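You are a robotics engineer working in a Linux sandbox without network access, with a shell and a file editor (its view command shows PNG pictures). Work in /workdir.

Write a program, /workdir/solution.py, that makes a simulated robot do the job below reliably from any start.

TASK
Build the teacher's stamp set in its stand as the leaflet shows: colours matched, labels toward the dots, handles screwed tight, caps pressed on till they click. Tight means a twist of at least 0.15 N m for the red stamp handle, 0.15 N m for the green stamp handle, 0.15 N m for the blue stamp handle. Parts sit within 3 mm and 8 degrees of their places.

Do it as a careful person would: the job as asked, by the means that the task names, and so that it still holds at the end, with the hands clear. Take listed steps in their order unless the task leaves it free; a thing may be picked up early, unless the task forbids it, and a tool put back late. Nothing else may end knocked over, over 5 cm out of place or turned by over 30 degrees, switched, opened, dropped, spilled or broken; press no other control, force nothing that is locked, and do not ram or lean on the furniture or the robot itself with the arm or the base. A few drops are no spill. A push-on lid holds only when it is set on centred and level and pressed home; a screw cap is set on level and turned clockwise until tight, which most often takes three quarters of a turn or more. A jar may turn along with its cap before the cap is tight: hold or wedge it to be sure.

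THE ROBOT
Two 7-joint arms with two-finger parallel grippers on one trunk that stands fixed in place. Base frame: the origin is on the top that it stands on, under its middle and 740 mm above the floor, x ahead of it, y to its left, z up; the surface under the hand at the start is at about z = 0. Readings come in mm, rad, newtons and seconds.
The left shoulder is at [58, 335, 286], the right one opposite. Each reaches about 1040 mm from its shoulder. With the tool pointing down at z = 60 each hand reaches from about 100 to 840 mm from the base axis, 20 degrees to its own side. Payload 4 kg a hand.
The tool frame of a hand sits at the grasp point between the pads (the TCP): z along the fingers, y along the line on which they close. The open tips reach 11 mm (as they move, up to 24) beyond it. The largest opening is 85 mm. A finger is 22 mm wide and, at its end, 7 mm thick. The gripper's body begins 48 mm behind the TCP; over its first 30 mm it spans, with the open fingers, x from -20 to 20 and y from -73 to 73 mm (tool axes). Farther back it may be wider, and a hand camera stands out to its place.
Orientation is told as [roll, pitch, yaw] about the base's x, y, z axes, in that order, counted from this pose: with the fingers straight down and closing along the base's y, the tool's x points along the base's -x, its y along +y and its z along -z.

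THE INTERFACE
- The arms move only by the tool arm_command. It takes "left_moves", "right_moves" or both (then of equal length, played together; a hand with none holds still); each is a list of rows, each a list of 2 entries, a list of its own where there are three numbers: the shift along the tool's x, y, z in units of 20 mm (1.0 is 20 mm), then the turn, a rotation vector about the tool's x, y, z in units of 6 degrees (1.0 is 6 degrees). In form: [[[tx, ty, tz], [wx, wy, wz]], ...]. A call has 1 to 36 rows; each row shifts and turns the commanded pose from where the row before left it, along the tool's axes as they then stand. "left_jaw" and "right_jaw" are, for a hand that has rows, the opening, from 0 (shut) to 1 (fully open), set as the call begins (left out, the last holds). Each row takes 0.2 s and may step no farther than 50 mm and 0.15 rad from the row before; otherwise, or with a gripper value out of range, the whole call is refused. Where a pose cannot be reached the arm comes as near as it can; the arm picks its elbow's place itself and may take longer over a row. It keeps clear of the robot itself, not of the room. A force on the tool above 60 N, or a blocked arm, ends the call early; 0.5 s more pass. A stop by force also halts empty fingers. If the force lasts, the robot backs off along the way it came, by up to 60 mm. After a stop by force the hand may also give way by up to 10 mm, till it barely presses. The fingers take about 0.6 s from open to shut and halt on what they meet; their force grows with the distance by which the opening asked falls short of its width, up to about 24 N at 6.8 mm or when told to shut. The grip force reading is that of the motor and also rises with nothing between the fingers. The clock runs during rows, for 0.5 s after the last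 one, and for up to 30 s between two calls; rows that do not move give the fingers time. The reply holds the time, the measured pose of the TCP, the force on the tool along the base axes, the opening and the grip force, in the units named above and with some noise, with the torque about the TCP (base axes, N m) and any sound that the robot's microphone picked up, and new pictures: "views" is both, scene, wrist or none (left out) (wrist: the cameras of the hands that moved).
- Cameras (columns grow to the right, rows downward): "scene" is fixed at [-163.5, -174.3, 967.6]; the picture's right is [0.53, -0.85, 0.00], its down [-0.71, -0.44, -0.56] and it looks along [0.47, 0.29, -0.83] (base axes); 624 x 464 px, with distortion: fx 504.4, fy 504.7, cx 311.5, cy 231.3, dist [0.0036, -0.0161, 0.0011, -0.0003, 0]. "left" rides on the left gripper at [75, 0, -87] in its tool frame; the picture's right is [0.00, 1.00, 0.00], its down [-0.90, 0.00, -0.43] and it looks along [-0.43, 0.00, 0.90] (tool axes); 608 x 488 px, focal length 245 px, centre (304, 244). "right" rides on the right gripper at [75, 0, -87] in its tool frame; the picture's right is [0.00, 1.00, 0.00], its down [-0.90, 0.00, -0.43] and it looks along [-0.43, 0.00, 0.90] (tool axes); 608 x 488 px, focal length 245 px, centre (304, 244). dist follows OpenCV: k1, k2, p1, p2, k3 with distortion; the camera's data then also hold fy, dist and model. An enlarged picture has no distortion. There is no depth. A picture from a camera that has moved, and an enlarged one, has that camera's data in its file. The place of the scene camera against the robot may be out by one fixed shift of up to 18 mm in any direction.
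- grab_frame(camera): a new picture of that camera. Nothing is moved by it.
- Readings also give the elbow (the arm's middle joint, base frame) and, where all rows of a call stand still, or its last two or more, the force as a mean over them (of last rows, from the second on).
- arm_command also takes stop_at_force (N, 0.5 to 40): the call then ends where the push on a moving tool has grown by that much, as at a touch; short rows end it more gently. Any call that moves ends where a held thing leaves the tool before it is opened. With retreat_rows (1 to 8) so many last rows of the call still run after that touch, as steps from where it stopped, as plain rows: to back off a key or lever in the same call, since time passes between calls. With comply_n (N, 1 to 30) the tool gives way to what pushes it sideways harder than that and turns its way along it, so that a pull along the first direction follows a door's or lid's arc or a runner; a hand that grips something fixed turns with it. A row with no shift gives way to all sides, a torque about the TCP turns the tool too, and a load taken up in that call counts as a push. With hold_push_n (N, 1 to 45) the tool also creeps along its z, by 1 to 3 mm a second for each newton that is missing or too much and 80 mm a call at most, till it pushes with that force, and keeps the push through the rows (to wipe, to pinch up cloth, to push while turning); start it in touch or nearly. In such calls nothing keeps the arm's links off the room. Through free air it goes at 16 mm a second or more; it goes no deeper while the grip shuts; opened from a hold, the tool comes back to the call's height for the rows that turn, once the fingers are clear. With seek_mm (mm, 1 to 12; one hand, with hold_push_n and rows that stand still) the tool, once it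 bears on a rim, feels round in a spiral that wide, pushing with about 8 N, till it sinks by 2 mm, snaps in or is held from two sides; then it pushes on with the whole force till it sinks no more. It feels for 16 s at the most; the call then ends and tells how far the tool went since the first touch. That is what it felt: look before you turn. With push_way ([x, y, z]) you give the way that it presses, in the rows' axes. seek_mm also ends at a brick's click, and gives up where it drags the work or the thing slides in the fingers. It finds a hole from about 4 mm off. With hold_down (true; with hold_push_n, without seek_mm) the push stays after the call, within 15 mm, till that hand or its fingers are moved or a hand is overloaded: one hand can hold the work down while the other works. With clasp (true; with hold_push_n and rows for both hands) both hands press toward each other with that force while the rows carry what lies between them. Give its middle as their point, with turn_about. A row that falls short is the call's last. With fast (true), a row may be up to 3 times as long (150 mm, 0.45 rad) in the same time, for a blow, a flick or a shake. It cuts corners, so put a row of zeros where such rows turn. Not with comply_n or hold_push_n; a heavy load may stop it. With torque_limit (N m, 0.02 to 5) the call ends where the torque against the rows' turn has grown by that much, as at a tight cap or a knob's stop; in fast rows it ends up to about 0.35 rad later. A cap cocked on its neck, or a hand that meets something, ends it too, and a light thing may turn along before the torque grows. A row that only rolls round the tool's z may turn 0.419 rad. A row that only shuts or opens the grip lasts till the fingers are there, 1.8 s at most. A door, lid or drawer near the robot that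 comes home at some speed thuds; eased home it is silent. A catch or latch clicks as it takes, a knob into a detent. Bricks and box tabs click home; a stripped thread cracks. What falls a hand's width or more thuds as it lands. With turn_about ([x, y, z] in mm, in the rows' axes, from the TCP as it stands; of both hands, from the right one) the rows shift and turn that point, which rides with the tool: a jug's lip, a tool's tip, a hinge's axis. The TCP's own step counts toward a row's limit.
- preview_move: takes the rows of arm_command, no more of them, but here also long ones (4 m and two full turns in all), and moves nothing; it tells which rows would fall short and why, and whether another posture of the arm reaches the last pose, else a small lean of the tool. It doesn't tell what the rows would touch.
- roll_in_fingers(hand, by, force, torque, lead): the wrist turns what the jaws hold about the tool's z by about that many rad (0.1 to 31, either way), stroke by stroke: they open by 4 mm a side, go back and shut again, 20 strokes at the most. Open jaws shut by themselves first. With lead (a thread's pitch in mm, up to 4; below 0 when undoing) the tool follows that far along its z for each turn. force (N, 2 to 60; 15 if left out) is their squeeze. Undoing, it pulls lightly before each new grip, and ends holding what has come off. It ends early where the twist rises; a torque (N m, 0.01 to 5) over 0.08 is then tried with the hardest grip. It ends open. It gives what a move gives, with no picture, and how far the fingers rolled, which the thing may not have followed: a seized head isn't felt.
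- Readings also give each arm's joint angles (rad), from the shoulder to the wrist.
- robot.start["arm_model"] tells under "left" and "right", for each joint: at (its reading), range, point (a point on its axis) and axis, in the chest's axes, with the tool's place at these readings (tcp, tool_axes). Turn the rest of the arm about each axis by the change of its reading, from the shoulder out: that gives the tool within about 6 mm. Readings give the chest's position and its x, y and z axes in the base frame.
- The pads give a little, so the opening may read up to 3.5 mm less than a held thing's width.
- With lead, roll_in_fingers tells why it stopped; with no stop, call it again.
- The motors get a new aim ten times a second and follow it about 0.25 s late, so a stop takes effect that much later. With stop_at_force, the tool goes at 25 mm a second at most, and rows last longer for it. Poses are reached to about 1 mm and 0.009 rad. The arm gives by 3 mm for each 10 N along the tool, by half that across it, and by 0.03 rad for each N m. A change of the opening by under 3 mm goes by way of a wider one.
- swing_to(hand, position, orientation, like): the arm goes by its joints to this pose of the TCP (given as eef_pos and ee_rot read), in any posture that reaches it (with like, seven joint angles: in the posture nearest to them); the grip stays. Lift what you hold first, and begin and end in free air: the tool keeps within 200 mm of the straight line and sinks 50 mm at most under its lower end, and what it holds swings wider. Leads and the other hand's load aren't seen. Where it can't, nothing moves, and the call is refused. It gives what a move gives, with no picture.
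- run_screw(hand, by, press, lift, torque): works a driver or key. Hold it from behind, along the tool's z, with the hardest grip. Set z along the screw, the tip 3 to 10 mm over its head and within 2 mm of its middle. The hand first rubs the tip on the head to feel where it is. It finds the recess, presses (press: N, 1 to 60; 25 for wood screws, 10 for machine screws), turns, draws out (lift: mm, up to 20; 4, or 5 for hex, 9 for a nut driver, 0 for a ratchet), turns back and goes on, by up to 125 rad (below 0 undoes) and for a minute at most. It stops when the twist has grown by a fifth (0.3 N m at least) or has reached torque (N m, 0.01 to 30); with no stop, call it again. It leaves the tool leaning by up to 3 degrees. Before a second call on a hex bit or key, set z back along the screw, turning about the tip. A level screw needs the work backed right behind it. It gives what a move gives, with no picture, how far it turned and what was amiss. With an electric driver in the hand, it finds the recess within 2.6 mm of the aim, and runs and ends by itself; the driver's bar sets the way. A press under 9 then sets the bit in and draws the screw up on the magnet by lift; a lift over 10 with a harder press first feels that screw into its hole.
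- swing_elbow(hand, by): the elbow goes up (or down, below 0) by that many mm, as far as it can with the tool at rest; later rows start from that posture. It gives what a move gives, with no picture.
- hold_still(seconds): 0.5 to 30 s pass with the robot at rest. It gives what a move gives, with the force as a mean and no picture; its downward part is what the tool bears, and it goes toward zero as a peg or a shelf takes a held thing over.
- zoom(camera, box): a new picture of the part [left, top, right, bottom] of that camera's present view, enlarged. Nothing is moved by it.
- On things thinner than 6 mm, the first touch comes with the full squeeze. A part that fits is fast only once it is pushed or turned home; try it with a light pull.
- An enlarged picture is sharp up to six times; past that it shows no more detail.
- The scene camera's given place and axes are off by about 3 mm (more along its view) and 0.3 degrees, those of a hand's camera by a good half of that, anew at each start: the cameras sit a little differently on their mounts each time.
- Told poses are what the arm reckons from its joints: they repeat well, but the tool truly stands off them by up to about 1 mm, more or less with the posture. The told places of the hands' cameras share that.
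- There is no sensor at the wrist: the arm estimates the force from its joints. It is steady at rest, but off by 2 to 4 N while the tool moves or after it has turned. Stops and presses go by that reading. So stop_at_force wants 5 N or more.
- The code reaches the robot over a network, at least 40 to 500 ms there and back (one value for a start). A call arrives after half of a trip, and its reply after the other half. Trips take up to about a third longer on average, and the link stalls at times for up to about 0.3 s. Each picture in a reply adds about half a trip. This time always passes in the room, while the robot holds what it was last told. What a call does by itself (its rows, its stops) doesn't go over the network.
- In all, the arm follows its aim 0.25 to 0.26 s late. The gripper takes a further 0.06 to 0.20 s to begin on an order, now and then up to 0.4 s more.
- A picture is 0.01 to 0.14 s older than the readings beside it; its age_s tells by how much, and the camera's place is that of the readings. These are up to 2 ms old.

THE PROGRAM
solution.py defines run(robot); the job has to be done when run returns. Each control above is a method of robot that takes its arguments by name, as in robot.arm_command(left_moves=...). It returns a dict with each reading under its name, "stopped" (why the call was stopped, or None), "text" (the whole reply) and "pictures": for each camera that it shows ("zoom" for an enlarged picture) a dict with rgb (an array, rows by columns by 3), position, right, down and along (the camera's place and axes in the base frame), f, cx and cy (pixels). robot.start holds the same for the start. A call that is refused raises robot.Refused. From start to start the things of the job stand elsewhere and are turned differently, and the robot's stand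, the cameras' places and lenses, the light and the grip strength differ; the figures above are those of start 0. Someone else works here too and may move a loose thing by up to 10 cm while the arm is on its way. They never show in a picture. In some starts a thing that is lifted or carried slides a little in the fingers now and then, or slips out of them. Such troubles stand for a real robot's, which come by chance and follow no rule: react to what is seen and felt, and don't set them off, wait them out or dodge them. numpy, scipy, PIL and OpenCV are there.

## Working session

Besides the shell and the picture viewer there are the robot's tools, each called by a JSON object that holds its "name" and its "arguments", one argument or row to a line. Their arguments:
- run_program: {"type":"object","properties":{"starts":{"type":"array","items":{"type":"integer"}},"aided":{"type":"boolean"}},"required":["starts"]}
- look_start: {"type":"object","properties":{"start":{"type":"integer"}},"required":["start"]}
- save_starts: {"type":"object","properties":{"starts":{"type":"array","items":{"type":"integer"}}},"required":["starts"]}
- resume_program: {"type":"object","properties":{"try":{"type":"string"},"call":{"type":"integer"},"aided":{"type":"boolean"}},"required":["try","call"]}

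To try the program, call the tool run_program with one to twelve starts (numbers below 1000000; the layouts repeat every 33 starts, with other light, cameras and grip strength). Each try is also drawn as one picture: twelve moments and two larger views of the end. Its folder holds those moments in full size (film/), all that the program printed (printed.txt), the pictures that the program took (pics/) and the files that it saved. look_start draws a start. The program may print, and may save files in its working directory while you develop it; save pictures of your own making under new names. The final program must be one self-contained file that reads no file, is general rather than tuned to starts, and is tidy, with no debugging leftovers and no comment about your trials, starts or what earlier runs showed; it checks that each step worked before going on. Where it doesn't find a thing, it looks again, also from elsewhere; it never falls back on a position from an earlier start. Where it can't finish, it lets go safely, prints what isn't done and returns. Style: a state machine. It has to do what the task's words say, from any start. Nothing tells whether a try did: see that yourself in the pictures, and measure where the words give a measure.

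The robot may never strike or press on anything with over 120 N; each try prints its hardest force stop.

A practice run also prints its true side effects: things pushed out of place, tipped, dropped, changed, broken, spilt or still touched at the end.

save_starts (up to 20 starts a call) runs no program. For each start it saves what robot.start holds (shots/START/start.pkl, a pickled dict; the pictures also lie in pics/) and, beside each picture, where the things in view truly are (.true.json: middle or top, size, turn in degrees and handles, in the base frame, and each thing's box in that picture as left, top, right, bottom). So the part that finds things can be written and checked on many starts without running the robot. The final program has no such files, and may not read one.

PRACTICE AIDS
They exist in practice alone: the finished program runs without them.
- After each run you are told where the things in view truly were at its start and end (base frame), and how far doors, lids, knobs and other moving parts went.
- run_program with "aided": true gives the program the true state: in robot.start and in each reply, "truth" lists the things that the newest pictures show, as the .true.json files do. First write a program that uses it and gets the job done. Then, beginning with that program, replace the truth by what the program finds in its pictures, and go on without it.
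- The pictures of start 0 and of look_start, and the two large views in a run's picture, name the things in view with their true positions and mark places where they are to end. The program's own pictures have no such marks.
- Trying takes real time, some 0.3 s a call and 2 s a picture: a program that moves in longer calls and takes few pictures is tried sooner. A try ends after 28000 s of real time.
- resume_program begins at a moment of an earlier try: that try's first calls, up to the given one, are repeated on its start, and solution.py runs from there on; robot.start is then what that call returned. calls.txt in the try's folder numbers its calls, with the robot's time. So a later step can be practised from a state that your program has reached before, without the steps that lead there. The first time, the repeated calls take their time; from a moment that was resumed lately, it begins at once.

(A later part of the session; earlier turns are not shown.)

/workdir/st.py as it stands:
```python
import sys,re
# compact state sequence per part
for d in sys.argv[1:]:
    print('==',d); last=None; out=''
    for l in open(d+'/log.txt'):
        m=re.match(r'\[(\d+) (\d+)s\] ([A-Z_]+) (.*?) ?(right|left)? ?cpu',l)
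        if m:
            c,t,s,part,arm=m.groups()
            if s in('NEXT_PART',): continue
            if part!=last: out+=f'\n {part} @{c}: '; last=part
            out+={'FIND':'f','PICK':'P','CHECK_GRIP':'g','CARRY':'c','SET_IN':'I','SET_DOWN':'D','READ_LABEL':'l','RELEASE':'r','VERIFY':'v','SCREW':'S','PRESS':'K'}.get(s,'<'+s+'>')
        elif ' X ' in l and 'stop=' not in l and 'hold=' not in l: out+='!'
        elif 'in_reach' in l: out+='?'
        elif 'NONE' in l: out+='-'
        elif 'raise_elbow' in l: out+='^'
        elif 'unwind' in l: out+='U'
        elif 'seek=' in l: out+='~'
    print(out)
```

```bash
cd /workdir; cat src/60_world.py; cat src/50_stand.py
```

```text
# ---------------------------------------------------------------------------------------- what is on the table

HIGHEST = 290.0
TALL = 65.0
MAP_CELL = 8.0
MAP = np.stack(np.broadcast_arrays(np.arange(-200.0, 1150.0, MAP_CELL)[:, None],
                                   np.arange(-900.0, 950.0, MAP_CELL), 0.0), axis=-1)


def balls(points, radius):
    """Obstacles are rows of x, y, z and a radius."""
    return np.column_stack([points, np.full(len(points), radius)])


def rod(start, end, radius):
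    count = 2 + int(np.linalg.norm(np.subtract(end, start)) / (0.5 * radius))
    return balls(np.linspace(start, end, count), radius)


def thinned(points, cell, least):
    """The mean of the points in each cube that holds at least so many."""
    _, index, counts = np.unique(np.floor(points / cell), axis=0, return_inverse=True, return_counts=True)
    sums = np.column_stack([np.bincount(index.ravel(), points[:, axis], len(counts)) for axis in range(3)])
    return (sums / counts[:, None])[counts >= least]


MAST = np.vstack([rod((0, 0, 0), (0, 0, 50), 50.0), rod((0, 0, 100), (-130, 0, 600), 30.0),
                  balls(lattice((-110, -18, 100), (58, 18, 100), 12.0), 12.0)])


class Leaflet:
    """The steep sheet among the tall points, filled up to a whole tent."""

    def __init__(self, points):
        self.frame, self.balls = None, np.zeros((0, 4))
        if len(points) < 200:
            return
        chance, on = np.random.default_rng(0), np.zeros(len(points), bool)
        for a, b, c in chance.choice(points, (400, 3)):
            normal = unit(np.cross(b - a, c - a))
            near = np.abs((points - a) @ normal) < 4.0
            if 0.15 < abs(normal[2]) < 0.7 and near.sum() > on.sum():
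                on = near
        if on.sum() < 150:
            return
        middle = points[on].mean(axis=0)
        normal = np.linalg.svd(points[on] - middle, full_matrices=False)[2][2]
        normal *= np.sign(normal[2])
        back = -unit(normal * [1, 1, 0])
        self.slope = normal[2] / np.hypot(*normal[:2])
        foot = middle - middle[2] * (UP + self.slope * back)
        self.frame = pose(foot, np.column_stack([np.cross(back, UP), back, UP]))
        along = np.sort(apply(inverse(self.frame), points[on])[:, 0])
        along = max(np.split(along, 1 + np.flatnonzero(np.diff(along) > 30.0)), key=len)
        self.ends = along[2] - 5.0, along[-3] + 5.0
        sheet = lattice((self.ends[0], 0, 0), (self.ends[1], 0, 270), 12.0)
        sheet[:, 1] = self.slope * sheet[:, 2]
        rear = lattice((self.ends[0], 270 * self.slope, 0), (self.ends[1], 200, 270), 25.0)
        self.balls = balls(apply(self.frame, np.vstack([sheet, rear])), 3.0)

    def covers(self, point):
        if self.frame is None:
            return False
        along, back, height = apply(inverse(self.frame), point)
        return self.ends[0] < along < self.ends[1] and (self.slope - 0.25) * height - 4.0 < back < 200.0

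    def is_near(self, point):
        return np.linalg.norm(self.balls[:, :3] - point, axis=1).min(initial=np.inf) < 110.0

    def stroke(self, point):
        """The stops and the direction of a finger tip that pushes the end near a point in by its edge, then back."""
        along = apply(inverse(self.frame), point)[0]
        end = min(self.ends, key=lambda end: abs(end - along))
        inward, way = np.sign(np.mean(self.ends) - end), unit([0.0, 0.84, -1.0])
        stops = [(-22, -45, 0), (-22, 18, 0), (11, 18, 0), (0, -25, 0), (60, -25, 0), (60, -25, 80), (60, -25, 0)]
        tips = [[end + inward * aside, 80.0 * self.slope + back, 80.0] + depth * way for aside, depth, back in stops]
        return apply(self.frame, tips), self.frame[:3, :3] @ way


@dataclass(eq=False)
class Hint:
    """A low patch of colour that may be a part."""
    colour: str
    point: np.ndarray
    areas: list = field(default_factory=list)
    kind: Kind = None
    visits: int = 0


@dataclass(eq=False)
class Sighting:
    """A part that close pictures show, with the share of its edges that they bear out."""
    part: Part
    pose: np.ndarray
    share: float
    hint: Hint


class World:
    """The table, the obstacles, the stand with what is in it, and hints to the loose parts."""

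    def __init__(self):
        self.stand = None
        self.placed = []
        self.edges = np.zeros((0, 3))
        self.leaflet = Leaflet(self.edges)
        self.seen = np.zeros(MAP.shape[:2], bool)
        self.table = np.zeros(MAP.shape[:2], bool)
        self.inland = np.zeros(MAP.shape[:2])
        self.hints = []
        self.signs = {colour: [colour] for colour in POCKETS}  # the masks that show the parts of each colour

    def add_station(self, views):
        """Takes in three whole pictures from one station."""
        for view in views:
            self.seen |= ~view.lookup(view.fingers, view.project(MAP), True)
            self.table |= view.lookup(view.masks["table"] & ~view.fingers, view.project(MAP), False)
        self.measure_table()
        pixels, points = edge_points(views, HIGHEST)
        self.edges = np.vstack([self.edges, thinned(points[points[:, 2] > 4.0], 6.0, 3)])
        self.leaflet = Leaflet(self.edges[self.edges[:, 2] > 40.0])
        self.add_hints(views[0], pixels, points[:, 2])

    def measure_table(self):
        """Works out how far each spot lies inside the table's rim."""
        pieces = patches(ndimage.binary_opening(self.table, iterations=2), 1, 2)
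        top = np.zeros(self.table.shape, np.uint8)
        if pieces:
            cv2.fillConvexPoly(top, cv2.convexHull(np.argwhere(max(pieces, key=np.sum))[:, ::-1].astype(np.int32)), 1)
        self.inland = MAP_CELL * (ndimage.distance_transform_edt(top) - ndimage.distance_transform_edt(1 - top))

    def inside_rim(self, point):
        cell = np.clip(np.round((point[:2] - MAP[0, 0, :2]) / MAP_CELL).astype(int), 0, np.array(MAP.shape[:2]) - 1)
        return self.inland[tuple(cell)]

    def is_table(self, point, radius):
        """Whether most of a disc was seen to be table."""
        disc = np.linalg.norm(MAP[..., :2] - point[:2], axis=-1) < radius
        return self.table[disc].sum() > max(0.6 * self.seen[disc].sum(), 0.2 * disc.sum())

    def add_hints(self, view, pixels=np.zeros((0, 2), int), heights=np.zeros(0)):
        """Notes the coloured patches of a picture; the heights of some pixels may be known."""
        hidden = view.fingers | view.drawn([solid for colour in POCKETS for solid in self.built(colour)], 4)
        if not len(heights) and self.leaflet.frame is not None:
            hidden |= view.drawn([self.leaflet.balls[:, :3]])
        for colour, signs in self.signs.items():
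            for patch in (patch for sign in signs for patch in patches(view.masks["faint " + sign] & ~hidden, 6, 4)):
                known = heights[cv2.dilate(patch.astype(np.uint8), np.ones((5, 5)))[pixels[:, 1], pixels[:, 0]] > 0]
                height = np.median(known) if len(known) > 5 else 12.0
                pixel = np.argwhere(patch).mean(axis=0)[::-1]
                point, ray = view.on_level(pixel, height), view.rays(pixel)
                area = patch.sum() * (np.linalg.norm(point - view.pose[:3, 3]) / view.f) ** 2 / np.linalg.norm(ray) ** 3
                if -12.0 < height < 115.0 and 20.0 < area < 6000.0:
                    self.hint_at(colour, point).areas.append(area)

    def hint_at(self, colour, point):
        for hint in self.hints:
            if hint.colour == colour and np.linalg.norm((hint.point - point)[:2]) < 22.0:
                return hint
        self.hints.append(Hint(colour, point))
        return self.hints[-1]

    def may_be_loose(self, colour, point):
        """False for a patch that is a drawing on the leaflet, a dot, a part in its place, or off the table."""
        spots = [(*DOTS[colour], STAND_TOP)] if colour in DOTS else []
        spots += [(*POCKETS[colour][0], part.kind.seat + part.kind.middle[2])
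                  for part in self.placed if part.colour == colour]
        local = apply(inverse(self.stand), point)
        return (all(np.linalg.norm(local - spot) > 12.0 for spot in spots)
                and not self.leaflet.covers(point) and self.inside_rim(point) > -30.0)

    def sightings(self, views, colour, sign, up):
        """Yields the loose parts of a colour that one mask of close pictures shows, and notes them at their hints."""
        for point, outlines in matched_patches(views, sign, self.built(colour)):
            whole, on_stand = np.mean([outline.free for outline in outlines]) > 0.6, self.on_stand(point, 0.0)
            if self.may_be_loose(colour, point) and (whole or not on_stand):
                hint = self.hint_at(colour, point)
                if whole:
                    part, T, share = identify(point, outlines, sign, up)
                    afloat = apply(T, part.kind.points)[:, 2].min() > 30.0 and not on_stand
                    if share > (0.75 if afloat else 0.58):
                        hint.kind, hint.point = part.kind, apply(T, part.kind.middle)
                        yield Sighting(part, T, share, hint)

    def best_sighting(self, views, part, up):
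        for sign in self.signs[part.colour]:
            found = [sighting for sighting in self.sightings(views, part.colour, sign, up) if sighting.part == part]
            if found:
                return max(found, key=lambda sighting: sighting.share)
        return None

    def best_hint(self, part):
        """The hint at which a part is likeliest to be, or None."""
        def doubt(hint):
            if hint.kind:
                return 1.2 * hint.visits + (-1.0 if hint.kind is part.kind else 4.0)
            size = abs(np.log(max(hint.areas) / part.kind.area)) if hint.areas else 0.8
            return 1.2 * hint.visits + size + 0.8 / max(len(hint.areas), 1)

        hints = [hint for hint in self.hints if hint.colour == part.colour and doubt(hint) < 3.9
                 and (hint.kind or self.may_be_loose(hint.colour, hint.point))]
        return min(hints, key=doubt, default=None)

    def take(self, part, point):
        """Forgets a part that was lifted from a point."""
        self.hints.remove(self.hint_at(part.colour, point))
        size = np.linalg.norm(np.ptp(part.kind.points, axis=0))
        self.edges = self.edges[np.linalg.norm(self.edges - point, axis=1) > size / 2]

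    def expect(self, part, point):
        """Notes where a part was let go. The ink pad may now lie on its label and show only its dark box."""
        self.hints.append(Hint(part.colour, point, kind=part.kind))
        if part.kind is PAD:
            self.signs[part.colour] = [part.colour, "dark"]

    def on_stand(self, points, margin):
        return (np.abs(apply(inverse(self.stand), points)[..., :2]) < STAND_HALF + margin).all(axis=-1)

    def placed_solids(self, stand):
        return [apply(part.place(stand), solid) for part in self.placed for solid in part.kind.solids]

    def built(self, colour):
        """The solids of one colour that belong to the stand: its dot, and the parts in their places."""
        if self.stand is None:
            return []
        dots = [apply(self.stand, rings((STAND_TOP, DOT_RADIUS)) + (*DOTS[colour], 0.0))] if colour in DOTS else []
        return dots + [apply(part.place(self.stand), solid)
                       for part in self.placed if part.colour == colour for solid in part.kind.solids]

    def obstacles(self):
        """Everything tall, and the stand with the parts in it."""
        found = [self.leaflet.balls]
        tall = self.edges[self.edges[:, 2] > TALL]
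        if self.stand is not None:
            tall = tall[~self.on_stand(tall, 5.0) | (tall[:, 2] > 130.0)]
            top = lattice((*-STAND_HALF, STAND_TOP), (*STAND_HALF, STAND_TOP), 8.0)
            found.append(balls(apply(self.stand, top), 0.0))
            for part in self.placed:
                for solid in part.kind.solids:
                    skin = solid if len(solid) > 8 else lattice(solid.min(axis=0), solid.max(axis=0), 9.0)
                    found.append(balls(apply(part.place(self.stand), skin), 0.5))
        return np.vstack(found + [balls(tall, 3.0)])


# --------------------------------------------------------------------------------------------- finding the stand

STAND_HALF, STAND_TOP = np.array([80.0, 85.0]), 30.0
# The middle and the half sides of each pocket, in the stand's frame.
POCKETS = {"red": ((-42.0, 52.0), (22.5, 15.5)), "green": ((42.0, 52.0), (22.5, 15.5)),
           "blue": ((-42.0, -32.0), (22.5, 15.5)), "purple": ((42.0, -40.0), (24.5, 24.5))}
DOTS = {"red": (-42.0, 18.0), "green": (42.0, 18.0), "blue": (-42.0, -66.0)}
DOT_RADIUS = 8.0
DOT_TO_WOOD = {"red": (-0.6, 0.7, 0.3), "green": (0.85, -0.5, -0.2), "blue": (0.65, 0.0, -0.75)}
WOOD_TO_TABLE = (-1.5, 0.7, 0.83)  # blind to shadows on the table


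def stand_edges():
    """Spots on the stand's edges, as rows: x, y, the way out (2), the change of colour on that way (3), is it outer."""
    rows = []

    def rectangle(middle, half, change, outer):
        for axis, side in itertools.product((0, 1), (-1.0, 1.0)):
            out = side * np.eye(2)[axis]
            for along in np.linspace(-1, 1, int(half[1 - axis] / 2)) * (half[1 - axis] - 4.0):
                rows.append([*(middle + out * half[axis] + along * np.eye(2)[1 - axis]), *out, *change, outer])

    rectangle(np.zeros(2), STAND_HALF, WOOD_TO_TABLE, 1)
    for middle, half in POCKETS.values():
        rectangle(np.array(middle), half, (0.75, 0.55, 0.35), 0)
    for colour, middle in DOTS.items():
        for angle in np.linspace(0, 2 * np.pi, 20, endpoint=False):
            out = np.array([np.cos(angle), np.sin(angle)])
            rows.append([*(middle + DOT_RADIUS * out), *out, *DOT_TO_WOOD[colour], 0])
    return np.array(rows)


STAND_EDGES = stand_edges()


def cross_stand(view, stand, width, hidden):
    """Seeks the edges of the stand's top in a picture, but not those above outer sides that face the camera."""
    eye = apply(inverse(stand), view.pose[:3, 3])
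    edges = STAND_EDGES[STAND_EDGES[:, 7] * ((eye[:2] - STAND_EDGES[:, :2]) * STAND_EDGES[:, 2:4]).sum(axis=1) <= 0.0]
    spots = np.column_stack([edges[:, :2], np.full(len(edges), STAND_TOP)])
    sideways = np.column_stack([edges[:, 3], -edges[:, 2], np.zeros(len(edges))])
    along = view.project(apply(stand, spots + sideways)) - view.project(apply(stand, spots))
    crossings = Crossings(view, stand, spots, normals(along), width, hidden)
    shades = (crossings.colours * edges[:, None, 4:7]).sum(axis=2)
    rise = np.gradient(shades, axis=1) / np.maximum(crossings.colours.mean(axis=(1, 2)), 0.02)[:, None]
    return crossings.settle(rise, rise, 0.04)


def fit_stand(views, stand, covers, widths, give=0.01, camera=None):
    """Fits the stand, whose height may give; covers tells which solids hide it in a picture."""
    hidden = [view.fingers | view.drawn(covers(view, stand), 2) for view in views]
    return fit_edges(lambda T, width: [cross_stand(view, T, width, mask) for view, mask in zip(views, hidden)],
                     stand, np.zeros(3), [30.0, 30.0, give, 1e-5, 1e-5, 0.3], widths, camera=camera)


def guess_stands(views, middle, reach):
    """Matches the stand's wood and dots against the pictures as seen from above. Gives its four likeliest turns."""
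    cell, half = 3.0, 48
    steps = np.arange(-int(reach / cell) - half, int(reach / cell) + half + 1) * cell
    ground = np.stack(np.broadcast_arrays(middle[0] + steps, middle[1] + steps[:, None], STAND_TOP), axis=-1)
    layers, seen = np.zeros(ground.shape[:2] + (4,), np.float32), np.full(ground.shape[:2], 1e-3)
    for view in views:
        pixels = view.project(ground)
        free = ~view.lookup(view.fingers, pixels, True)
        dots = np.stack([view.lookup(view.masks[colour], pixels, False) for colour in DOTS], axis=-1)
        wood = np.where(dots.any(axis=-1), 0.0, 2.0 * view.lookup(view.masks["wood"], pixels, False) - 1.0)
        layers += free[..., None] * np.dstack([wood, dots])
        seen += free
    layers /= seen[..., None].astype(np.float32)
    offsets = np.stack(np.meshgrid(*[np.arange(-half, half + 1) * cell] * 2), axis=-1)
    matches = []
    for yaw in np.arange(72) * np.pi / 36:
        local = offsets @ yawed(yaw)[:2, :2]
        beyond = (np.abs(local) - STAND_HALF).max(axis=-1)
        pattern = [np.where(beyond < 0, 1.0, np.where(beyond < 20, -1.0, 0.0))]
        for dot in DOTS.values():
            apart = np.linalg.norm(local - dot, axis=-1)
            pattern.append(np.where(apart < DOT_RADIUS, 20.0, np.where(apart < 14.0, -5.0, 0.0)))
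        match = cv2.matchTemplate(layers, np.dstack(pattern).astype(np.float32), cv2.TM_CCORR)
        _, score, _, (column, row) = cv2.minMaxLoc(match)
        matches.append((score, pose([*ground[row + half, column + half, :2], 0.0], yawed(yaw))))
    best = int(np.argmax([score for score, _ in matches]))
    return [matches[(best + quarter * 18) % 72][1] for quarter in range(4)]
```

```bash
cd /workdir; python3 st.py runs/020_start155 runs/020_start161 runs/020_start173; cat lg.sh; cat dev/log.py
```

```text
== runs/020_start155

  @0: <SURVEY>^<CALIBRATE>^
 blue die @84: fPgDf^PgcDfPgcI~rv
 green die @177: ffPgDfPgcI~rv
 red die @246: fPgcI~rv
 blue mount @280: flPgcIrv
 green mount @317: flPgD^^f^^lPgcI~rv
 red mount @393: flPgcIrv
 blue handle @430: fPgcISv
 green handle @464: fPgcISv
 red handle @498: fPgcISv
 blue cap @532: fPgD^^^^f^PgcIK!v
 green cap @600: fPfPgcIKv
 red cap @661: fPgD^fP^gc^IK!v
 ink pad @725: f???-P???-???-^gc???-???-???-???-Df???-P???-gc???-???-???-???-Df???-P???-gc???-???-???-???-D^f???-P???-gc???-???-???-???-Df???-P???-gcDf???-P???-gc???-???-???-???-Df???-P???-gc???-???-???-???-Df???-P^gc???-???-???-???-Df???-P^gc???-???-???-???-Df???-PgcDf???-Pgc???-???-???-???-D<FINISH>???-<REPORT>
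== runs/020_start161

  @0: <SURVEY><CALIBRATE>
 blue die @74: fPgcIrv
 green die @105: fPgcI~rv
 red die @137: fPgcI~rv
 blue mount @171: flPgcIrv
 green mount @210: f^lPgcI~rv
 red mount @252: flPUgcIrv
 blue handle @292: fPgDfPgcDfPgcD^f-???-???-???-??-???-???-???-???-f???-???-???-???-???-???-???-???-f???-???-???-???-?-???-???-???-f???-???-???-???-???-???-???-???-ff-^^f^ffff???-???-???-???-???-???-?^!???-f<SURVEY>???-!!!???-???-???-<SURVEY>???-???-???-f???-???-???-???-???-???-???-???-f???-???-!!ffffffffffU???-???-???-???-fff???-???-???-???-???-???-???-???-f???-???-ffffffffffff!fffffff???-???-???-???-???-???-???-???-f???-???-ff???-???-ff<SURVEY>U???-???-???-fff???-???-???-???-???-???-fffffffff???-???-fff???-???-f^f???-???-???-???-???-???-???-???-f???-???-fffffffffff<SURVEY><FINISH><REPORT>
== runs/020_start173

  @0: <SURVEY>^<CALIBRATE>^
 blue die @84: f^PgDfPgcI~rv
 green die @145: fPgcI~rv
 red die @177: fPgcI~rv
 blue mount @209: flPgcI~rv
 green mount @249: flPgcIrv
 red mount @286: flPgcI~rv
 blue handle @324: fPgcISv
 green handle @358: f^PgcISv
 red handle @394: fffPfP<MAKE_ROOM><SURVEY>UfPgDf???-^^P^gc^^ISv
 blue cap @558: f???-^P^gc^IKv
 green cap @597: f???-^P????!gc???-???-???-???-D???-???-???-???-???-???-???-???-???-???-???-???-???-???-???-???-???-???-???-???-???-???-???-???-???-<FINISH>????!???-<REPORT>
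#!/bin/bash
awk -v a=$2 -v b=$3 '{n=substr($1,2)+0} n>=a&&n<=b' /workdir/runs/$1/log.txt | sed 's/ cpu [0-9]* real [0-9]*//; s/the force on the tool changed by as much as was as/TOUCH/' | cut -c1-${4:-190}


import traceback
TIME_CAP = 2300


def _f(T):
    return f"({T[0,3]:.1f},{T[1,3]:.1f},{T[2,3]:.1f} y{np.degrees(yaw_of(T)):.1f} t{np.degrees(tilt_of(T)):.1f})"


def _instrument(job, rec):
    g = globals(); out = open('log.txt', 'w', buffering=1); depth = [0]
    def now():
        for n, kw, r in rec.calls[::-1]:
            if 'clock' in r: return r['clock']
    job._now = now
    def L(*a): print(f"[{len(rec.calls)-1} {now():.0f}s]", *a, file=out)
    def true(part):
        name = 'stamp stand' if part is None else 'small ink pad' if part.kind is PAD else f"{part.colour} picture cap" if part.kind is CAP else f"{part.colour} stamp {part.kind.name}"
        for n, kw, r in rec.calls[::-1][:3]:
            for t in r.get('truth') or []:
                if t['name'] == name: return t
    def mid(part, T): return apply(T, [0, 0, 15 if part is None else part.kind.points[:, 2].max() / 2])
    def tr(part, T):
        t = true(part)
        return '' if t is None else f"ERR {np.round(mid(part, T) - t['centre'], 1)} true y{t.get('yaw')} t{t.get('tilt')}"
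    def wrap(owner, name, show, quiet=False):
        f = owner[name] if isinstance(owner, dict) else getattr(owner, name)
        def w(*a, **k):
            depth[0] += quiet
            try: r = f(*a, **k)
            finally: depth[0] -= quiet
            s = None if depth[0] else show(r, *a, **k)
            if s: L('  ', name, s)
            return r
        owner.__setitem__(name, w) if isinstance(owner, dict) else setattr(owner, name, w)
    def moved(v, part, A, B): return f"moved {np.round(v.tool[:3,:3].T @ (mid(part, B) - mid(part, A)), 1)} {np.degrees(gap(A, B)[1]):.1f}d"
    def marks(part, T, outlines): return '' if part.kind not in MARKS else 'marks ' + ' '.join(f"{np.mean([mark_shown(o.view, part, P) for o in outlines]):.2f}" for P in (T, part.overturned(T)))
    wrap(g, 'identify', lambda r, p, o, sign, up: f"{r[0]} {'DARK ' * (sign == 'dark')}{_f(r[1])} q {r[2]:.2f} {tr(r[0], r[1])} {marks(r[0], r[1], o)}", True)
    wrap(g, 'settled', lambda r, v, part, *a: f"{_f(r)} {tr(part, r)}", True)
    wrap(g, 'retrace', lambda r, v, part, T: f"{_f(r[0])} {moved(v, part, T, r[0])} q {r[1]:.2f} {tr(part, r[0])}", True)
    wrap(g, 'trace_held', lambda r, v, part, T: f"{_f(r[0])} {moved(v, part, T, r[0])} q {r[1]:.2f} {tr(part, r[0])}", True)
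    wrap(g, 'trace', lambda r, v, part, T, *a, **k: f"{part} {_f(r[0])} {moved(v[0], part, T, r[0])} q {r[1]:.2f} {tr(part, r[0])}")
    wrap(g, 'fit_stand', lambda r, *a, **k: f"{_f(r[0])} q {r[1]:.2f} {tr(None, r[0])}" + (f" n {len(a[0])} fix {np.round(k['camera'].fix[:3,3],2)} {np.round(np.degrees(turn_vector(k['camera'].fix[:3,:3])),2)}" if k.get('camera') else ''))
    wrap(g, 'label_side', lambda r, *a: f"{r}")
    wrap(World, 'add_station', lambda r, w, views: f"at {np.round(views[0].pose[:3,3])}")
    wrap(World, 'best_hint', lambda r, w, part: r and f"{np.round(r.point)} {np.round(r.areas)} {r.kind and r.kind.name} v{r.visits}")
    wrap(Arm, 'in_reach', lambda r, arm, path: '' if r else f"{arm.side} NO goal {np.round(path[-1][:3,3])} {rec.calls[-1][2]['text'][:260] if rec.calls[-1][0]=='preview_move' else 'refused'}")
    wrap(Planner, 'route', lambda r, p, arm, goal, *a: '' if r else f"{arm.side} NONE to {np.round(goal[:3,3])} lean {np.round(arm.split(goal)[0],2)} twist {arm.split(goal)[1]:.2f}")
    def mv(r, arm, path=(), **k):
        rep = rec.calls[-1][2]
        if r and not any(x in k for x in ('stop_at_force', 'hold_push_n')) and k.get('opening') != 0.0 and 'heard' not in rep['text']: return ''
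        foot = ''
        if job.grip is not None:
            foot = f"foot {np.round(job.held()[:3,3],1)} "
            if job.goal is not None and np.linalg.norm((job.held() - job.goal)[:2, 3]) < 20:
                d = job.held()[:3, 3] - job.goal[:3, 3]; foot = f"togoal {np.round(arm.pose[:3,:3].T @ (d * [1,1,0]), 1)[:2]} h {job.held()[2,3] - job.world.stand[2,3]:.1f} "
        tag = ' '.join(f"{a[:4]}={b}" for a, b in k.items() if a not in ('step', 'still') and b is not None)
        return (f"{arm.side[0]} {'' if r else 'X '}{tag} at {np.round(arm.pose[:3,3],1)} " + (f"off {np.round(arm.pose[:3,3]-path[-1][:3,3],1)} " if len(path) else '') +
                f"w {arm.opening} F {rep[arm.side+'_contact_force']} " + foot + f"{(arm.stopped or '').split('hand): ')[-1][:50]} {[l for l in rep['text'].splitlines() if 'heard' in l] or ''}")
    wrap(Arm, 'move', mv)
    wrap(Arm, 'roll', lambda r, arm, *a, **k: f"{r} {arm.stopped} strokes {rec.calls[-1][2].get('strokes')} at {np.round(arm.pose[:3,3],1)}")
    def js(arm): return f"j {np.round(arm.joints,2)} elbow {np.round(arm.elbow)} want {np.round(arm.elbow_of(arm.pose))} {arm.stopped}"
    wrap(Arm, 'raise_elbow', lambda r, arm: f"{arm.side[0]} {rec.calls[-1][0]} {rec.calls[-1][1].get('by', 0):.0f} {js(arm)}")
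    wrap(Arm, 'unwind', lambda r, arm: f"{arm.side[0]} {rec.calls[-1][0]} {js(arm)}")
    wrap(Planner, 'spots', lambda r, *a: f"{len(r)} " + ' '.join(_f(P) for P in r[:2]))
    gg = Grasping.grasps
    def grasps(s, P, active, whim, coarse=False):
        for c, g_ in gg(s, P, active, whim, coarse):
            if not coarse: L('   grasp', f"{c:.1f} {g_.arm.side} az {np.degrees(g_.azimuth):.0f} pitch {np.degrees(g_.pitch):.0f} w {g_.width:.0f} slack {g_.slack}")
            yield c, g_
    Grasping.grasps = grasps
    def ms(r, s, P, arm):
        T = s.approach(P, r[1])[0]
        return f"{arm.side} cost {r[0]:.1f} t {np.round(T[:3,2],2)} c {np.round(T[:3,1],2)} w {r[1].width:.0f} things {s.free(P, r[1], s.things):.0f} body {s.free(P, r[1], s.planner.own_body(arm)):.0f}"
    wrap(Grasping, 'snug_grasp', ms)
    return L


def run(robot):
    rec = Rec(robot); job = Job(rec); L = _instrument(job, rec)
    state = job.survey
    try:
        while state:
            L(state.__name__.upper(), job.part or '', job.arm.side if job.arm else '', f"cpu {time.process_time():.0f} real {time.time()-rec.t0:.0f}")
            state = HOOK(job, state) or state
            state = state()
            if job._now() > TIME_CAP and state and job.grip is None: state = job.finish; globals()['TIME_CAP'] = 1e9
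        L('END', f"real {time.time()-rec.t0:.0f}")
    except Exception:
        L(traceback.format_exc()); print('CRASH', traceback.format_exc()[-300:])
    rec.dump()


def HOOK(job, state):
    return None
```

```bash
cd /workdir; cat src/70_plan.py
```

```text
# ---------------------------------------------------------------------------------------------------- planning

CRUISE = 72.0
BACK_OFF = 45.0
MOST_LEAN = np.radians(56.0)
TWISTS = np.linspace(-2.1, 2.1, 9)
BOWS = [(0, 0, 0), (0, 0, 70), (0, 0, 150), (-110, 0, 0), (0, 110, 0), (0, -110, 0), (110, 0, 0), (0, 0, 250),
        (-110, 0, 150), (0, 110, 150), (0, -110, 150), (110, 0, 150), (0, -200, 80), (0, 200, 80), (0, 0, 330)]


def cheapest(options, extra_cost):
    """Yields costs and options from the cheapest on; the extra cost of an option is worked out only where needed."""
    heap = [(cost, n, False, option) for n, (cost, option) in enumerate(options) if np.isfinite(cost)]
    heapq.heapify(heap)
    while heap:
        cost, n, complete, option = heapq.heappop(heap)
        if complete:
            yield cost, option
        elif np.isfinite(more := extra_cost(option)):
            heapq.heappush(heap, (cost + more, n, True, option))


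def hand_boxes(opening, load=None, slack=0.0, backward=0.0):
    """The room that a hand needs, also while it opens by some slack and backs off; load is points in the tool frame."""
    boxes = np.array(finger_boxes(opening + slack) + BODY_BOXES, float)
    boxes[:, 1, 2] += np.where(boxes[:, 1, 2] > -30.0, tip_reach(opening) - tip_reach(opening + slack), 0.0)
    boxes[0, 0, 1], boxes[4, 1, 1] = opening / 2, -opening / 2
    boxes[boxes[:, 1, 2] < 0.0] += [[-4.0], [4.0]]
    boxes[:, 0, 2] -= backward
    return boxes if load is None else np.vstack([boxes, [[load.min(axis=0), load.max(axis=0)]]])


def lowest(T, boxes):
    return T[2, 3] + np.minimum(boxes[:, 0] * T[2, :3], boxes[:, 1] * T[2, :3]).sum(axis=1).min()


def gap_to_line(obstacles, start, end):
    offsets, line = obstacles[:, :3] - start, end - start
    share = np.clip(offsets @ line / (line @ line), 0.0, 1.0)
    return (np.linalg.norm(offsets - share[:, None] * line, axis=1) - obstacles[:, 3]).min(initial=1000.0)


def forearm_room(wrist, elbow, obstacles):
    return gap_to_line(obstacles[obstacles[:, 2] > 50.0], wrist, elbow) - LINK_RADIUS - 4.0


def room(arm, T, boxes, obstacles):
    """The least gap between obstacles and a hand with its wrist and forearm, the elbow being raised."""
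    local = apply(inverse(T), obstacles[:, :3])
    reach = obstacles[:, 3:] + 30.0
    near = ((local > boxes[:, 0].min(axis=0) - reach) & (local < boxes[:, 1].max(axis=0) + reach)).all(axis=1)
    out = np.maximum(boxes[:, 0] - local[near, None], local[near, None] - boxes[:, 1])
    gaps = np.linalg.norm(np.maximum(out, 0.0), axis=2) + np.minimum(out.max(axis=2), 0.0) - obstacles[near, 3:]
    wrist = arm.wrist_of(T)
    return min([gaps.min(initial=30.0)] + [forearm_room(wrist, end, obstacles)
                                           for end in (T[:3, 3] - 170.0 * T[:3, 2], arm.elbow_of(T))])


def crowding(free, least, ample):
    """The cost of a gap."""
    return np.inf if free < least else 1.5 * max(0.0, ample - free) / ample


class Planner:
    """Chooses ways, viewpoints, grasps and places that the arms reach and that keep clear of everything."""

    def __init__(self, world, arms):
        self.world, self.arms = world, arms
        self.rests = {}
        self.chance = np.random.default_rng(1)

    def other(self, arm):
        return self.arms[1 - self.arms.index(arm)]

    def own_body(self, arm, as_it_stands=False):
        """The robot itself as an obstacle for an arm, with the other arm at rest or as it stands."""
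        other = self.other(arm)
        T = other.pose if as_it_stands else self.rests[other]
        wrist, elbow = other.wrist_of(T), other.elbow_of(T)
        limbs = [rod(other.shoulder, elbow, 62.0), rod(elbow, wrist, 60.0), rod(wrist, T[:3, 3], 60.0),
                 balls(apply(T, [(75, 0, -110), (0, 45, -50), (0, -45, -50)]), 50.0)]
        columns = [rod(each.shoulder * [1, 1, 0], each.shoulder + 10.0 * UP, LINK_RADIUS + 5.0) for each in self.arms]
        return np.vstack([MAST] + limbs + columns)

    def surroundings(self, arm, as_it_stands=False):
        return np.vstack([self.world.obstacles(), self.own_body(arm, as_it_stands)])

    def over_table(self, arm, T):
        """Whether the table goes on beyond a station, so that no wall is near."""
        outward = (T[1, 3] - arm.shoulder[1]) * arm.inward < 0.0
        return self.world.is_table(T[:3, 3] + ([0.0, -140.0 * arm.inward, 0.0] if outward else [140.0, 0.0, 0.0]), 90.0)

    def awkwardness(self, arm, T):
        """The cost of reaching out over the table's rim, where a wall may be, or close by the mast."""
        inside, wrist = self.world.inside_rim, arm.wrist_of(T)
        overhang = max(0.0, 60.0 - inside(wrist), 20.0 - inside(apply(T, arm.camera.mount[:3, 3])))
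        return overhang / 30.0 + max(0.0, 70.0 - forearm_room(wrist, arm.elbow_of(T), MAST)) / 35.0

    def choose_rests(self):
        for arm in self.arms:
            stations = [arm.station(np.radians(bearing), 390.0, 380.0, -np.pi / 2) for bearing in (-45, -25, -5, 10)]
            self.rests[arm] = next((T for T in stations if self.over_table(arm, T)), stations[-1])

    def lifted(self, T, boxes):
        """A pose raised above all loose things, and near the stand above the parts in it."""
        world, floor = self.world, CRUISE
        if world.placed and world.on_stand(T[:3, 3], 130.0):
            floor = max(part.kind.seat + part.kind.points[:, 2].max() for part in world.placed) + 12.0
        return shifted(T, UP * max(0.0, max(floor, CRUISE) - lowest(T, boxes)))

    def route(self, arm, goal, load=None, onward=()):
        """A clear way to a goal from which the arm can go on through some poses, or None."""
        boxes = hand_boxes(arm.opening, load)
        obstacles = self.surroundings(arm, as_it_stands=True)
        start = self.lifted(arm.aim, boxes)
        least = min([14.0] + [room(arm, T, boxes, obstacles) - 3.0 for T in (start, goal)])
        previews = 0
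        for bow in BOWS:
            path = [start] + [self.lifted(T, boxes) for T in arm.sweep(start, goal, np.array(bow, float))[:-1]] + [goal]
            if all(room(arm, T, boxes, obstacles) >= least for T in path):
                if arm.in_reach(path + list(onward)):
                    return path
                previews += 1
                if previews == 3:
                    break
        return None

    def steady_steps(self, arm, path):
        """For how many poses of a path the elbow stays high, clear of things, and off the walls beside the table."""
        obstacles = self.surroundings(arm, as_it_stands=True)
        for count, (T, elbow) in enumerate(zip(path, arm.chain.elbows(arm.joints, path))):
            walled = (arm.shoulder[1] - elbow[1]) * arm.inward > 20.0 and self.world.inside_rim(elbow) < 40.0
            risky = walled or forearm_room(arm.wrist_of(T), elbow, obstacles) < 40.0
            if np.linalg.norm(elbow - arm.elbow_of(T)) > (45.0 if risky else 150.0):
                return count
        return len(path)

    def viewpoints(self, point, arms, slant, whim, wish=lambda arm, T: 0.0):
        """Arms and poses that show a point, at a slant (a tangent) from the tool's axis toward the fingers."""
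        boxes, obstacles = hand_boxes(FULL_OPENING), {arm: self.surroundings(arm) for arm in arms}
        leans = [np.zeros(3)] + [size * np.array([np.cos(a), np.sin(a), 0.0])
                                 for size in (0.3, 0.6, 0.85) for a in np.arange(8) * np.pi / 4]
        options = []
        for arm, distance, lean, twist in itertools.product(arms, (230.0, 310.0, 410.0), leans, TWISTS):
            cost = distance / 130.0 + 2.5 * np.linalg.norm(lean) + 0.1 * abs(twist) + self.chance.uniform(0.0, whim)
            options.append((cost + 0.15 * abs(twist - arm.present_twist()), (arm, distance, lean, twist)))

        def placed(arm, distance, lean, twist):
            T = arm.joined(point + (distance - 87.0) * turn(lean) @ UP, lean, twist)
            offset = arm.camera.mount[:3, 3] + distance * np.array([-slant, 0.0, 1.0])
            return pose(point - T[:3, :3] @ offset, T[:3, :3])

        def extra_cost(option):
            arm, T = option[0], placed(*option)
            cost = wish(arm, T) + self.awkwardness(arm, T) + sum(arm.strain(corner) for corner in triangle(T)) / 3
            if not np.isfinite(cost) or self.lifted(T, boxes)[2, 3] > T[2, 3]:
                return np.inf
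            eye = apply(T, arm.camera.mount[:3, 3])
            sight = gap_to_line(obstacles[arm], eye, point + 70.0 * unit(eye - point))
            free = min(room(arm, corner, boxes, obstacles[arm]) for corner in triangle(T))
            return cost + crowding(free, 10.0, 25.0) + crowding(sight, 15.0, 45.0)

        return ((option[0], placed(*option)) for _, option in cheapest(options, extra_cost))

    def fitting(self, arm, part, frame, width):
        """The cost and the pose in which an arm best sets a part into its place; frame is the tool in the part."""
        boxes, obstacles = hand_boxes(width, slack=8.0), self.surroundings(arm)
        obstacles = obstacles[obstacles[:, 2] > STAND_TOP + 10.0]
        options = []
        for k in range(part.kind.turns):
            goal = part.place(self.world.stand) @ pose(rotation=yawed(2 * np.pi * k / part.kind.turns))
            T = goal @ frame
            cost = arm.strain(T) + arm.strain(shifted(T, 100.0 * UP)) + 0.1 * abs(arm.split(T)[1])
            options.append((cost + self.awkwardness(arm, T), goal))
        return next(cheapest(options, lambda goal: crowding(room(arm, goal @ frame, boxes, obstacles), 0.0, 8.0)),
                    (np.inf, None))

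    def nudges(self, point):
        """Arms, and ways for their shut fingers, that push the end of the leaflet away from a point."""
        tips, way = self.world.leaflet.stroke(point)
        options = []
        for arm, twist in itertools.product(self.arms, TWISTS):
            rotation = arm.joined(tips[0], swing(-UP, way), twist)[:3, :3]
            path = [backed(pose(tip, rotation), tip_reach(0.0)) for tip in tips]
            free = min(room(arm, T, hand_boxes(0.0), self.surroundings(arm)) for T in (path[0], path[-1]))
            cost = max(arm.strain(T) + self.awkwardness(arm, T) for T in path) + crowding(free, 8.0, 18.0)
            options.append((cost, (arm, path)))
        return [option for _, option in cheapest(options, lambda _: 0.0)]

    def spots(self, arm, part, grip):
        """Poses on the bare table for a held part, those first from which it is best taken again."""
        world, kind = self.world, part.kind
        free = world.table & ~world.on_stand(MAP, 10.0)
        for hint in world.hints:
            free &= np.linalg.norm(MAP[..., :2] - hint.point[:2], axis=-1) > 30.0
        radii = ndimage.distance_transform_edt(ndimage.binary_closing(free))[::3, ::3] * MAP_CELL
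        place, tool_up = part.place(world.stand)[:3, 3], -grip[2, :3]
        side = unit(tool_up * [1, 1, 0]) if kind.round else np.sign(tool_up) * np.eye(3)[np.abs(tool_up[:2]).argmax()]
        ups = [UP] if tool_up[2] > np.cos(MOST_LEAN + 0.1) else [side]
        options = []
        for spot, radius in zip(MAP[::3, ::3][radii > 35.0], radii[radii > 35.0]):
            cost = (max(0.0, 70.0 - radius) / 30.0 + max(0.0, 200.0 - spot[0]) / 80.0
                    + np.linalg.norm(spot - place) / 300.0)
            for up, yaw in itertools.product(ups, np.arange(12) * np.pi / 6):
                options.append((cost + self.chance.uniform(0.0, 2.0), (spot, yawed(yaw) @ turn(swing(up, UP)))))
        clutter = world.edges[world.edges[:, 2] > 6.0]
        grasping, boxes = Grasping(self, part, clutter), hand_boxes(arm.opening, slack=12.0, backward=BACK_OFF)

        def placed(spot, rotation):
            return pose(spot - (rotation @ kind.middle) * [1, 1, 0] - UP * (kind.points @ rotation[2]).min(), rotation)

        def extra_cost(option):
            T = placed(*option) @ inverse(grip)
            cost = arm.strain(T) + arm.strain(shifted(T, 90.0 * UP)) + 0.2 * gap(T, arm.pose)[1]
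            if np.isfinite(cost):
                cost += self.awkwardness(arm, T) + crowding(room(arm, T, boxes, grasping.obstacles[arm]), 3.0, 15.0)
            return cost

        rated = []
        for cost, option in itertools.islice(cheapest(options, extra_cost), 60):
            next_cost, _ = next(grasping.grasps(placed(*option), arm, 0.0, coarse=True), (20.0, None))
            rated.append((0.5 * cost + next_cost, placed(*option)))
        return [P for _, P in sorted(rated, key=lambda result: result[0])]


@dataclass(eq=False)
class Grasp:
    arm: Arm
    frame: np.ndarray  # the tool's pose in the part's frame
    width: float
    slack: float       # how much wider the fingers open
    azimuth: float
    pitch: float


class Grasping:
    """Rates the ways to take a part from among some clutter."""

    def __init__(self, planner, part, clutter):
        self.planner, self.part = planner, part
        self.things = np.vstack([planner.world.obstacles(), balls(clutter, 0.0)])
        self.obstacles = {arm: np.vstack([self.things, planner.own_body(arm)]) for arm in planner.arms}
        self.fittings = {}

    def grasp(self, arm, azimuth, pitch, shy, aside, slack=7.0):
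        kind = self.part.kind
        azimuth = azimuth if kind.round else np.pi / 2 * round(azimuth / (np.pi / 2))
        return Grasp(arm, kind.held_at(azimuth, pitch, shy, aside), kind.width(azimuth), slack, azimuth, pitch)

    def options(self, P, active, whim, coarse):
        kind, planner = self.part.kind, self.planner
        azimuths = np.arange(4) * np.pi / 2
        if kind.round:
            azimuths = np.arctan2(P[2, 1], P[2, 0]) + (azimuths if coarse else np.arange(24) * np.pi / 12)
        shies = (0.0, 2.0) if kind is DIE else (0.0, 2.0, 4.0)
        manners = [(shies[-1], 0.0, 14.0)] if coarse else list(itertools.product(shies, (0.0, -6.0, 6.0), (14.0, 7.0)))
        for azimuth, pitch in itertools.product(azimuths, np.radians(np.arange(-135, 136, 15))):
            rotation = (P @ kind.held_at(azimuth, pitch))[:3, :3]
            lean = np.arccos(np.clip(-rotation[2, 2], -1.0, 1.0))
            if lean < MOST_LEAN and abs(rotation[2, 1]) < 0.6:
                regrasps = np.ceil(abs(pitch) / (2 * MOST_LEAN) + 0.5) if abs(pitch) > 0.01 else 0.0
                cost = 1.5 * lean + 2.0 * abs(rotation[2, 1]) + 4.0 * regrasps + (abs(pitch) if regrasps == 1 else 0.0)
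                for arm, (shy, aside, slack) in itertools.product(planner.arms, manners):
                    extra = 0.25 * shy + 0.15 * abs(aside) + 0.4 * (slack < 10.0) + 0.3 * (arm is not active)
                    yield (cost + extra + planner.chance.uniform(0.0, whim),
                           self.grasp(arm, azimuth, pitch, shy, aside, slack))

    def ground(self, P):
        """The height of what the part lies on."""
        return max(0.0, apply(P, self.part.kind.points)[:, 2].min()) if abs(np.sin(2 * tilt_of(P))) < 0.2 else 0.0

    def approach(self, P, grasp):
        """The tool's pose at a grasp, and the one above it from which it comes."""
        T = P @ grasp.frame
        return T, self.planner.lifted(backed(T, BACK_OFF), hand_boxes(grasp.width, slack=grasp.slack))

    def free(self, P, grasp, obstacles):
        return min(room(grasp.arm, T, hand_boxes(grasp.width, slack=grasp.slack, backward=backward), obstacles)
                   for T, backward in zip(self.approach(P, grasp), (BACK_OFF, 0.0)))

    def extra_cost(self, P, grasp):
        planner, kind, arm = self.planner, self.part.kind, grasp.arm
        T, high = self.approach(P, grasp)
        cost = arm.strain(T) + arm.strain(high)
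        if not np.isfinite(cost) or lowest(T, hand_boxes(grasp.width, slack=grasp.slack)) < self.ground(P) + 1.5:
            return np.inf
        free = self.free(P, grasp, self.obstacles[arm])
        cost += crowding(free, -4.0, 9.0) + (free < 0.5) * (9.0 - 2.0 * free) + planner.awkwardness(arm, T)
        if np.isfinite(cost) and abs(grasp.pitch) < 0.01:
            key = arm, 0.0 if kind.round else grasp.azimuth
            if key not in self.fittings:
                self.fittings[key] = planner.fitting(arm, self.part, grasp.frame, grasp.width)[0]
            cost += min(self.fittings[key], 4.0)
        return cost

    def grasps(self, P, active, whim, coarse=False):
        """Costs and grasps of the part at a pose, the best first: those that set it in at once before the others."""
        given = set()
        for cost, grasp in cheapest(self.options(P, active, whim, coarse), lambda grasp: self.extra_cost(P, grasp)):
            if (grasp.arm, grasp.azimuth, grasp.pitch) not in given:
                given.add((grasp.arm, grasp.azimuth, grasp.pitch))
                yield cost, grasp

    def snug_grasp(self, P, arm):
        """The cost and the grasp, of any lean and turn, that best fits into a tight spot."""
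        planner, ground = self.planner, self.ground(P)
        body, margin = planner.own_body(arm), planner.chance.uniform(-2.0, 6.0)

        def cost(x):
            grasp = self.grasp(arm, *x)
            T, high = self.approach(P, grasp)
            faults = [np.cos(MOST_LEAN + 0.08) + T[2, 2], abs(T[2, 1]) - 0.35,
                      min(arm.strain(T) + arm.strain(high), 5.1) - 5.0,
                      0.05 * (ground + 1.5 - lowest(T, hand_boxes(grasp.width, slack=grasp.slack)))]
            if max(faults) > 0.0:
                return 200.0 + np.maximum(faults, 0.0).sum()
            tightness = [6.0 - self.free(P, grasp, self.things), margin - self.free(P, grasp, body)]
            return (np.maximum(tightness, 0.0) @ [0.6, 2.0] + np.abs(x[2:]) @ [0.2, 0.1]
                    + 0.5 * arm.strain(T) + planner.awkwardness(arm, T))

        bounds = [(-4.0, 4.0), (-2.6, 2.6), (0.0, min(self.part.kind.bite - 1.0, 5.0)), (-7.0, 7.0)]
        best = differential_evolution(cost, bounds, strategy="rand1bin", maxiter=60, popsize=16, mutation=(0.3, 0.8),
                                      recombination=0.9, tol=0.0, seed=planner.chance, polish=False)
        return best.fun, self.grasp(arm, *best.x)

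    def choices(self, P, active, failed):
        """The grasps to try in turn, after so many picks have failed."""
        if failed % 4 < 3:
            yield from (grasp for _, grasp in itertools.islice(self.grasps(P, active, 0.8 * failed), 16))
        for cost, grasp in sorted((self.snug_grasp(P, arm) for arm in self.planner.arms), key=lambda result: result[0]):
            if cost < 20.0 and self.free(P, grasp, self.things) > -2.0:
                yield grasp


def triangle(T):
    """Three poses around one, for stereo."""
    return [T @ pose(offset) for offset in ((-36.0, 0.0, 0.0), (22.0, -34.0, 0.0), (22.0, 34.0, 0.0))]
```

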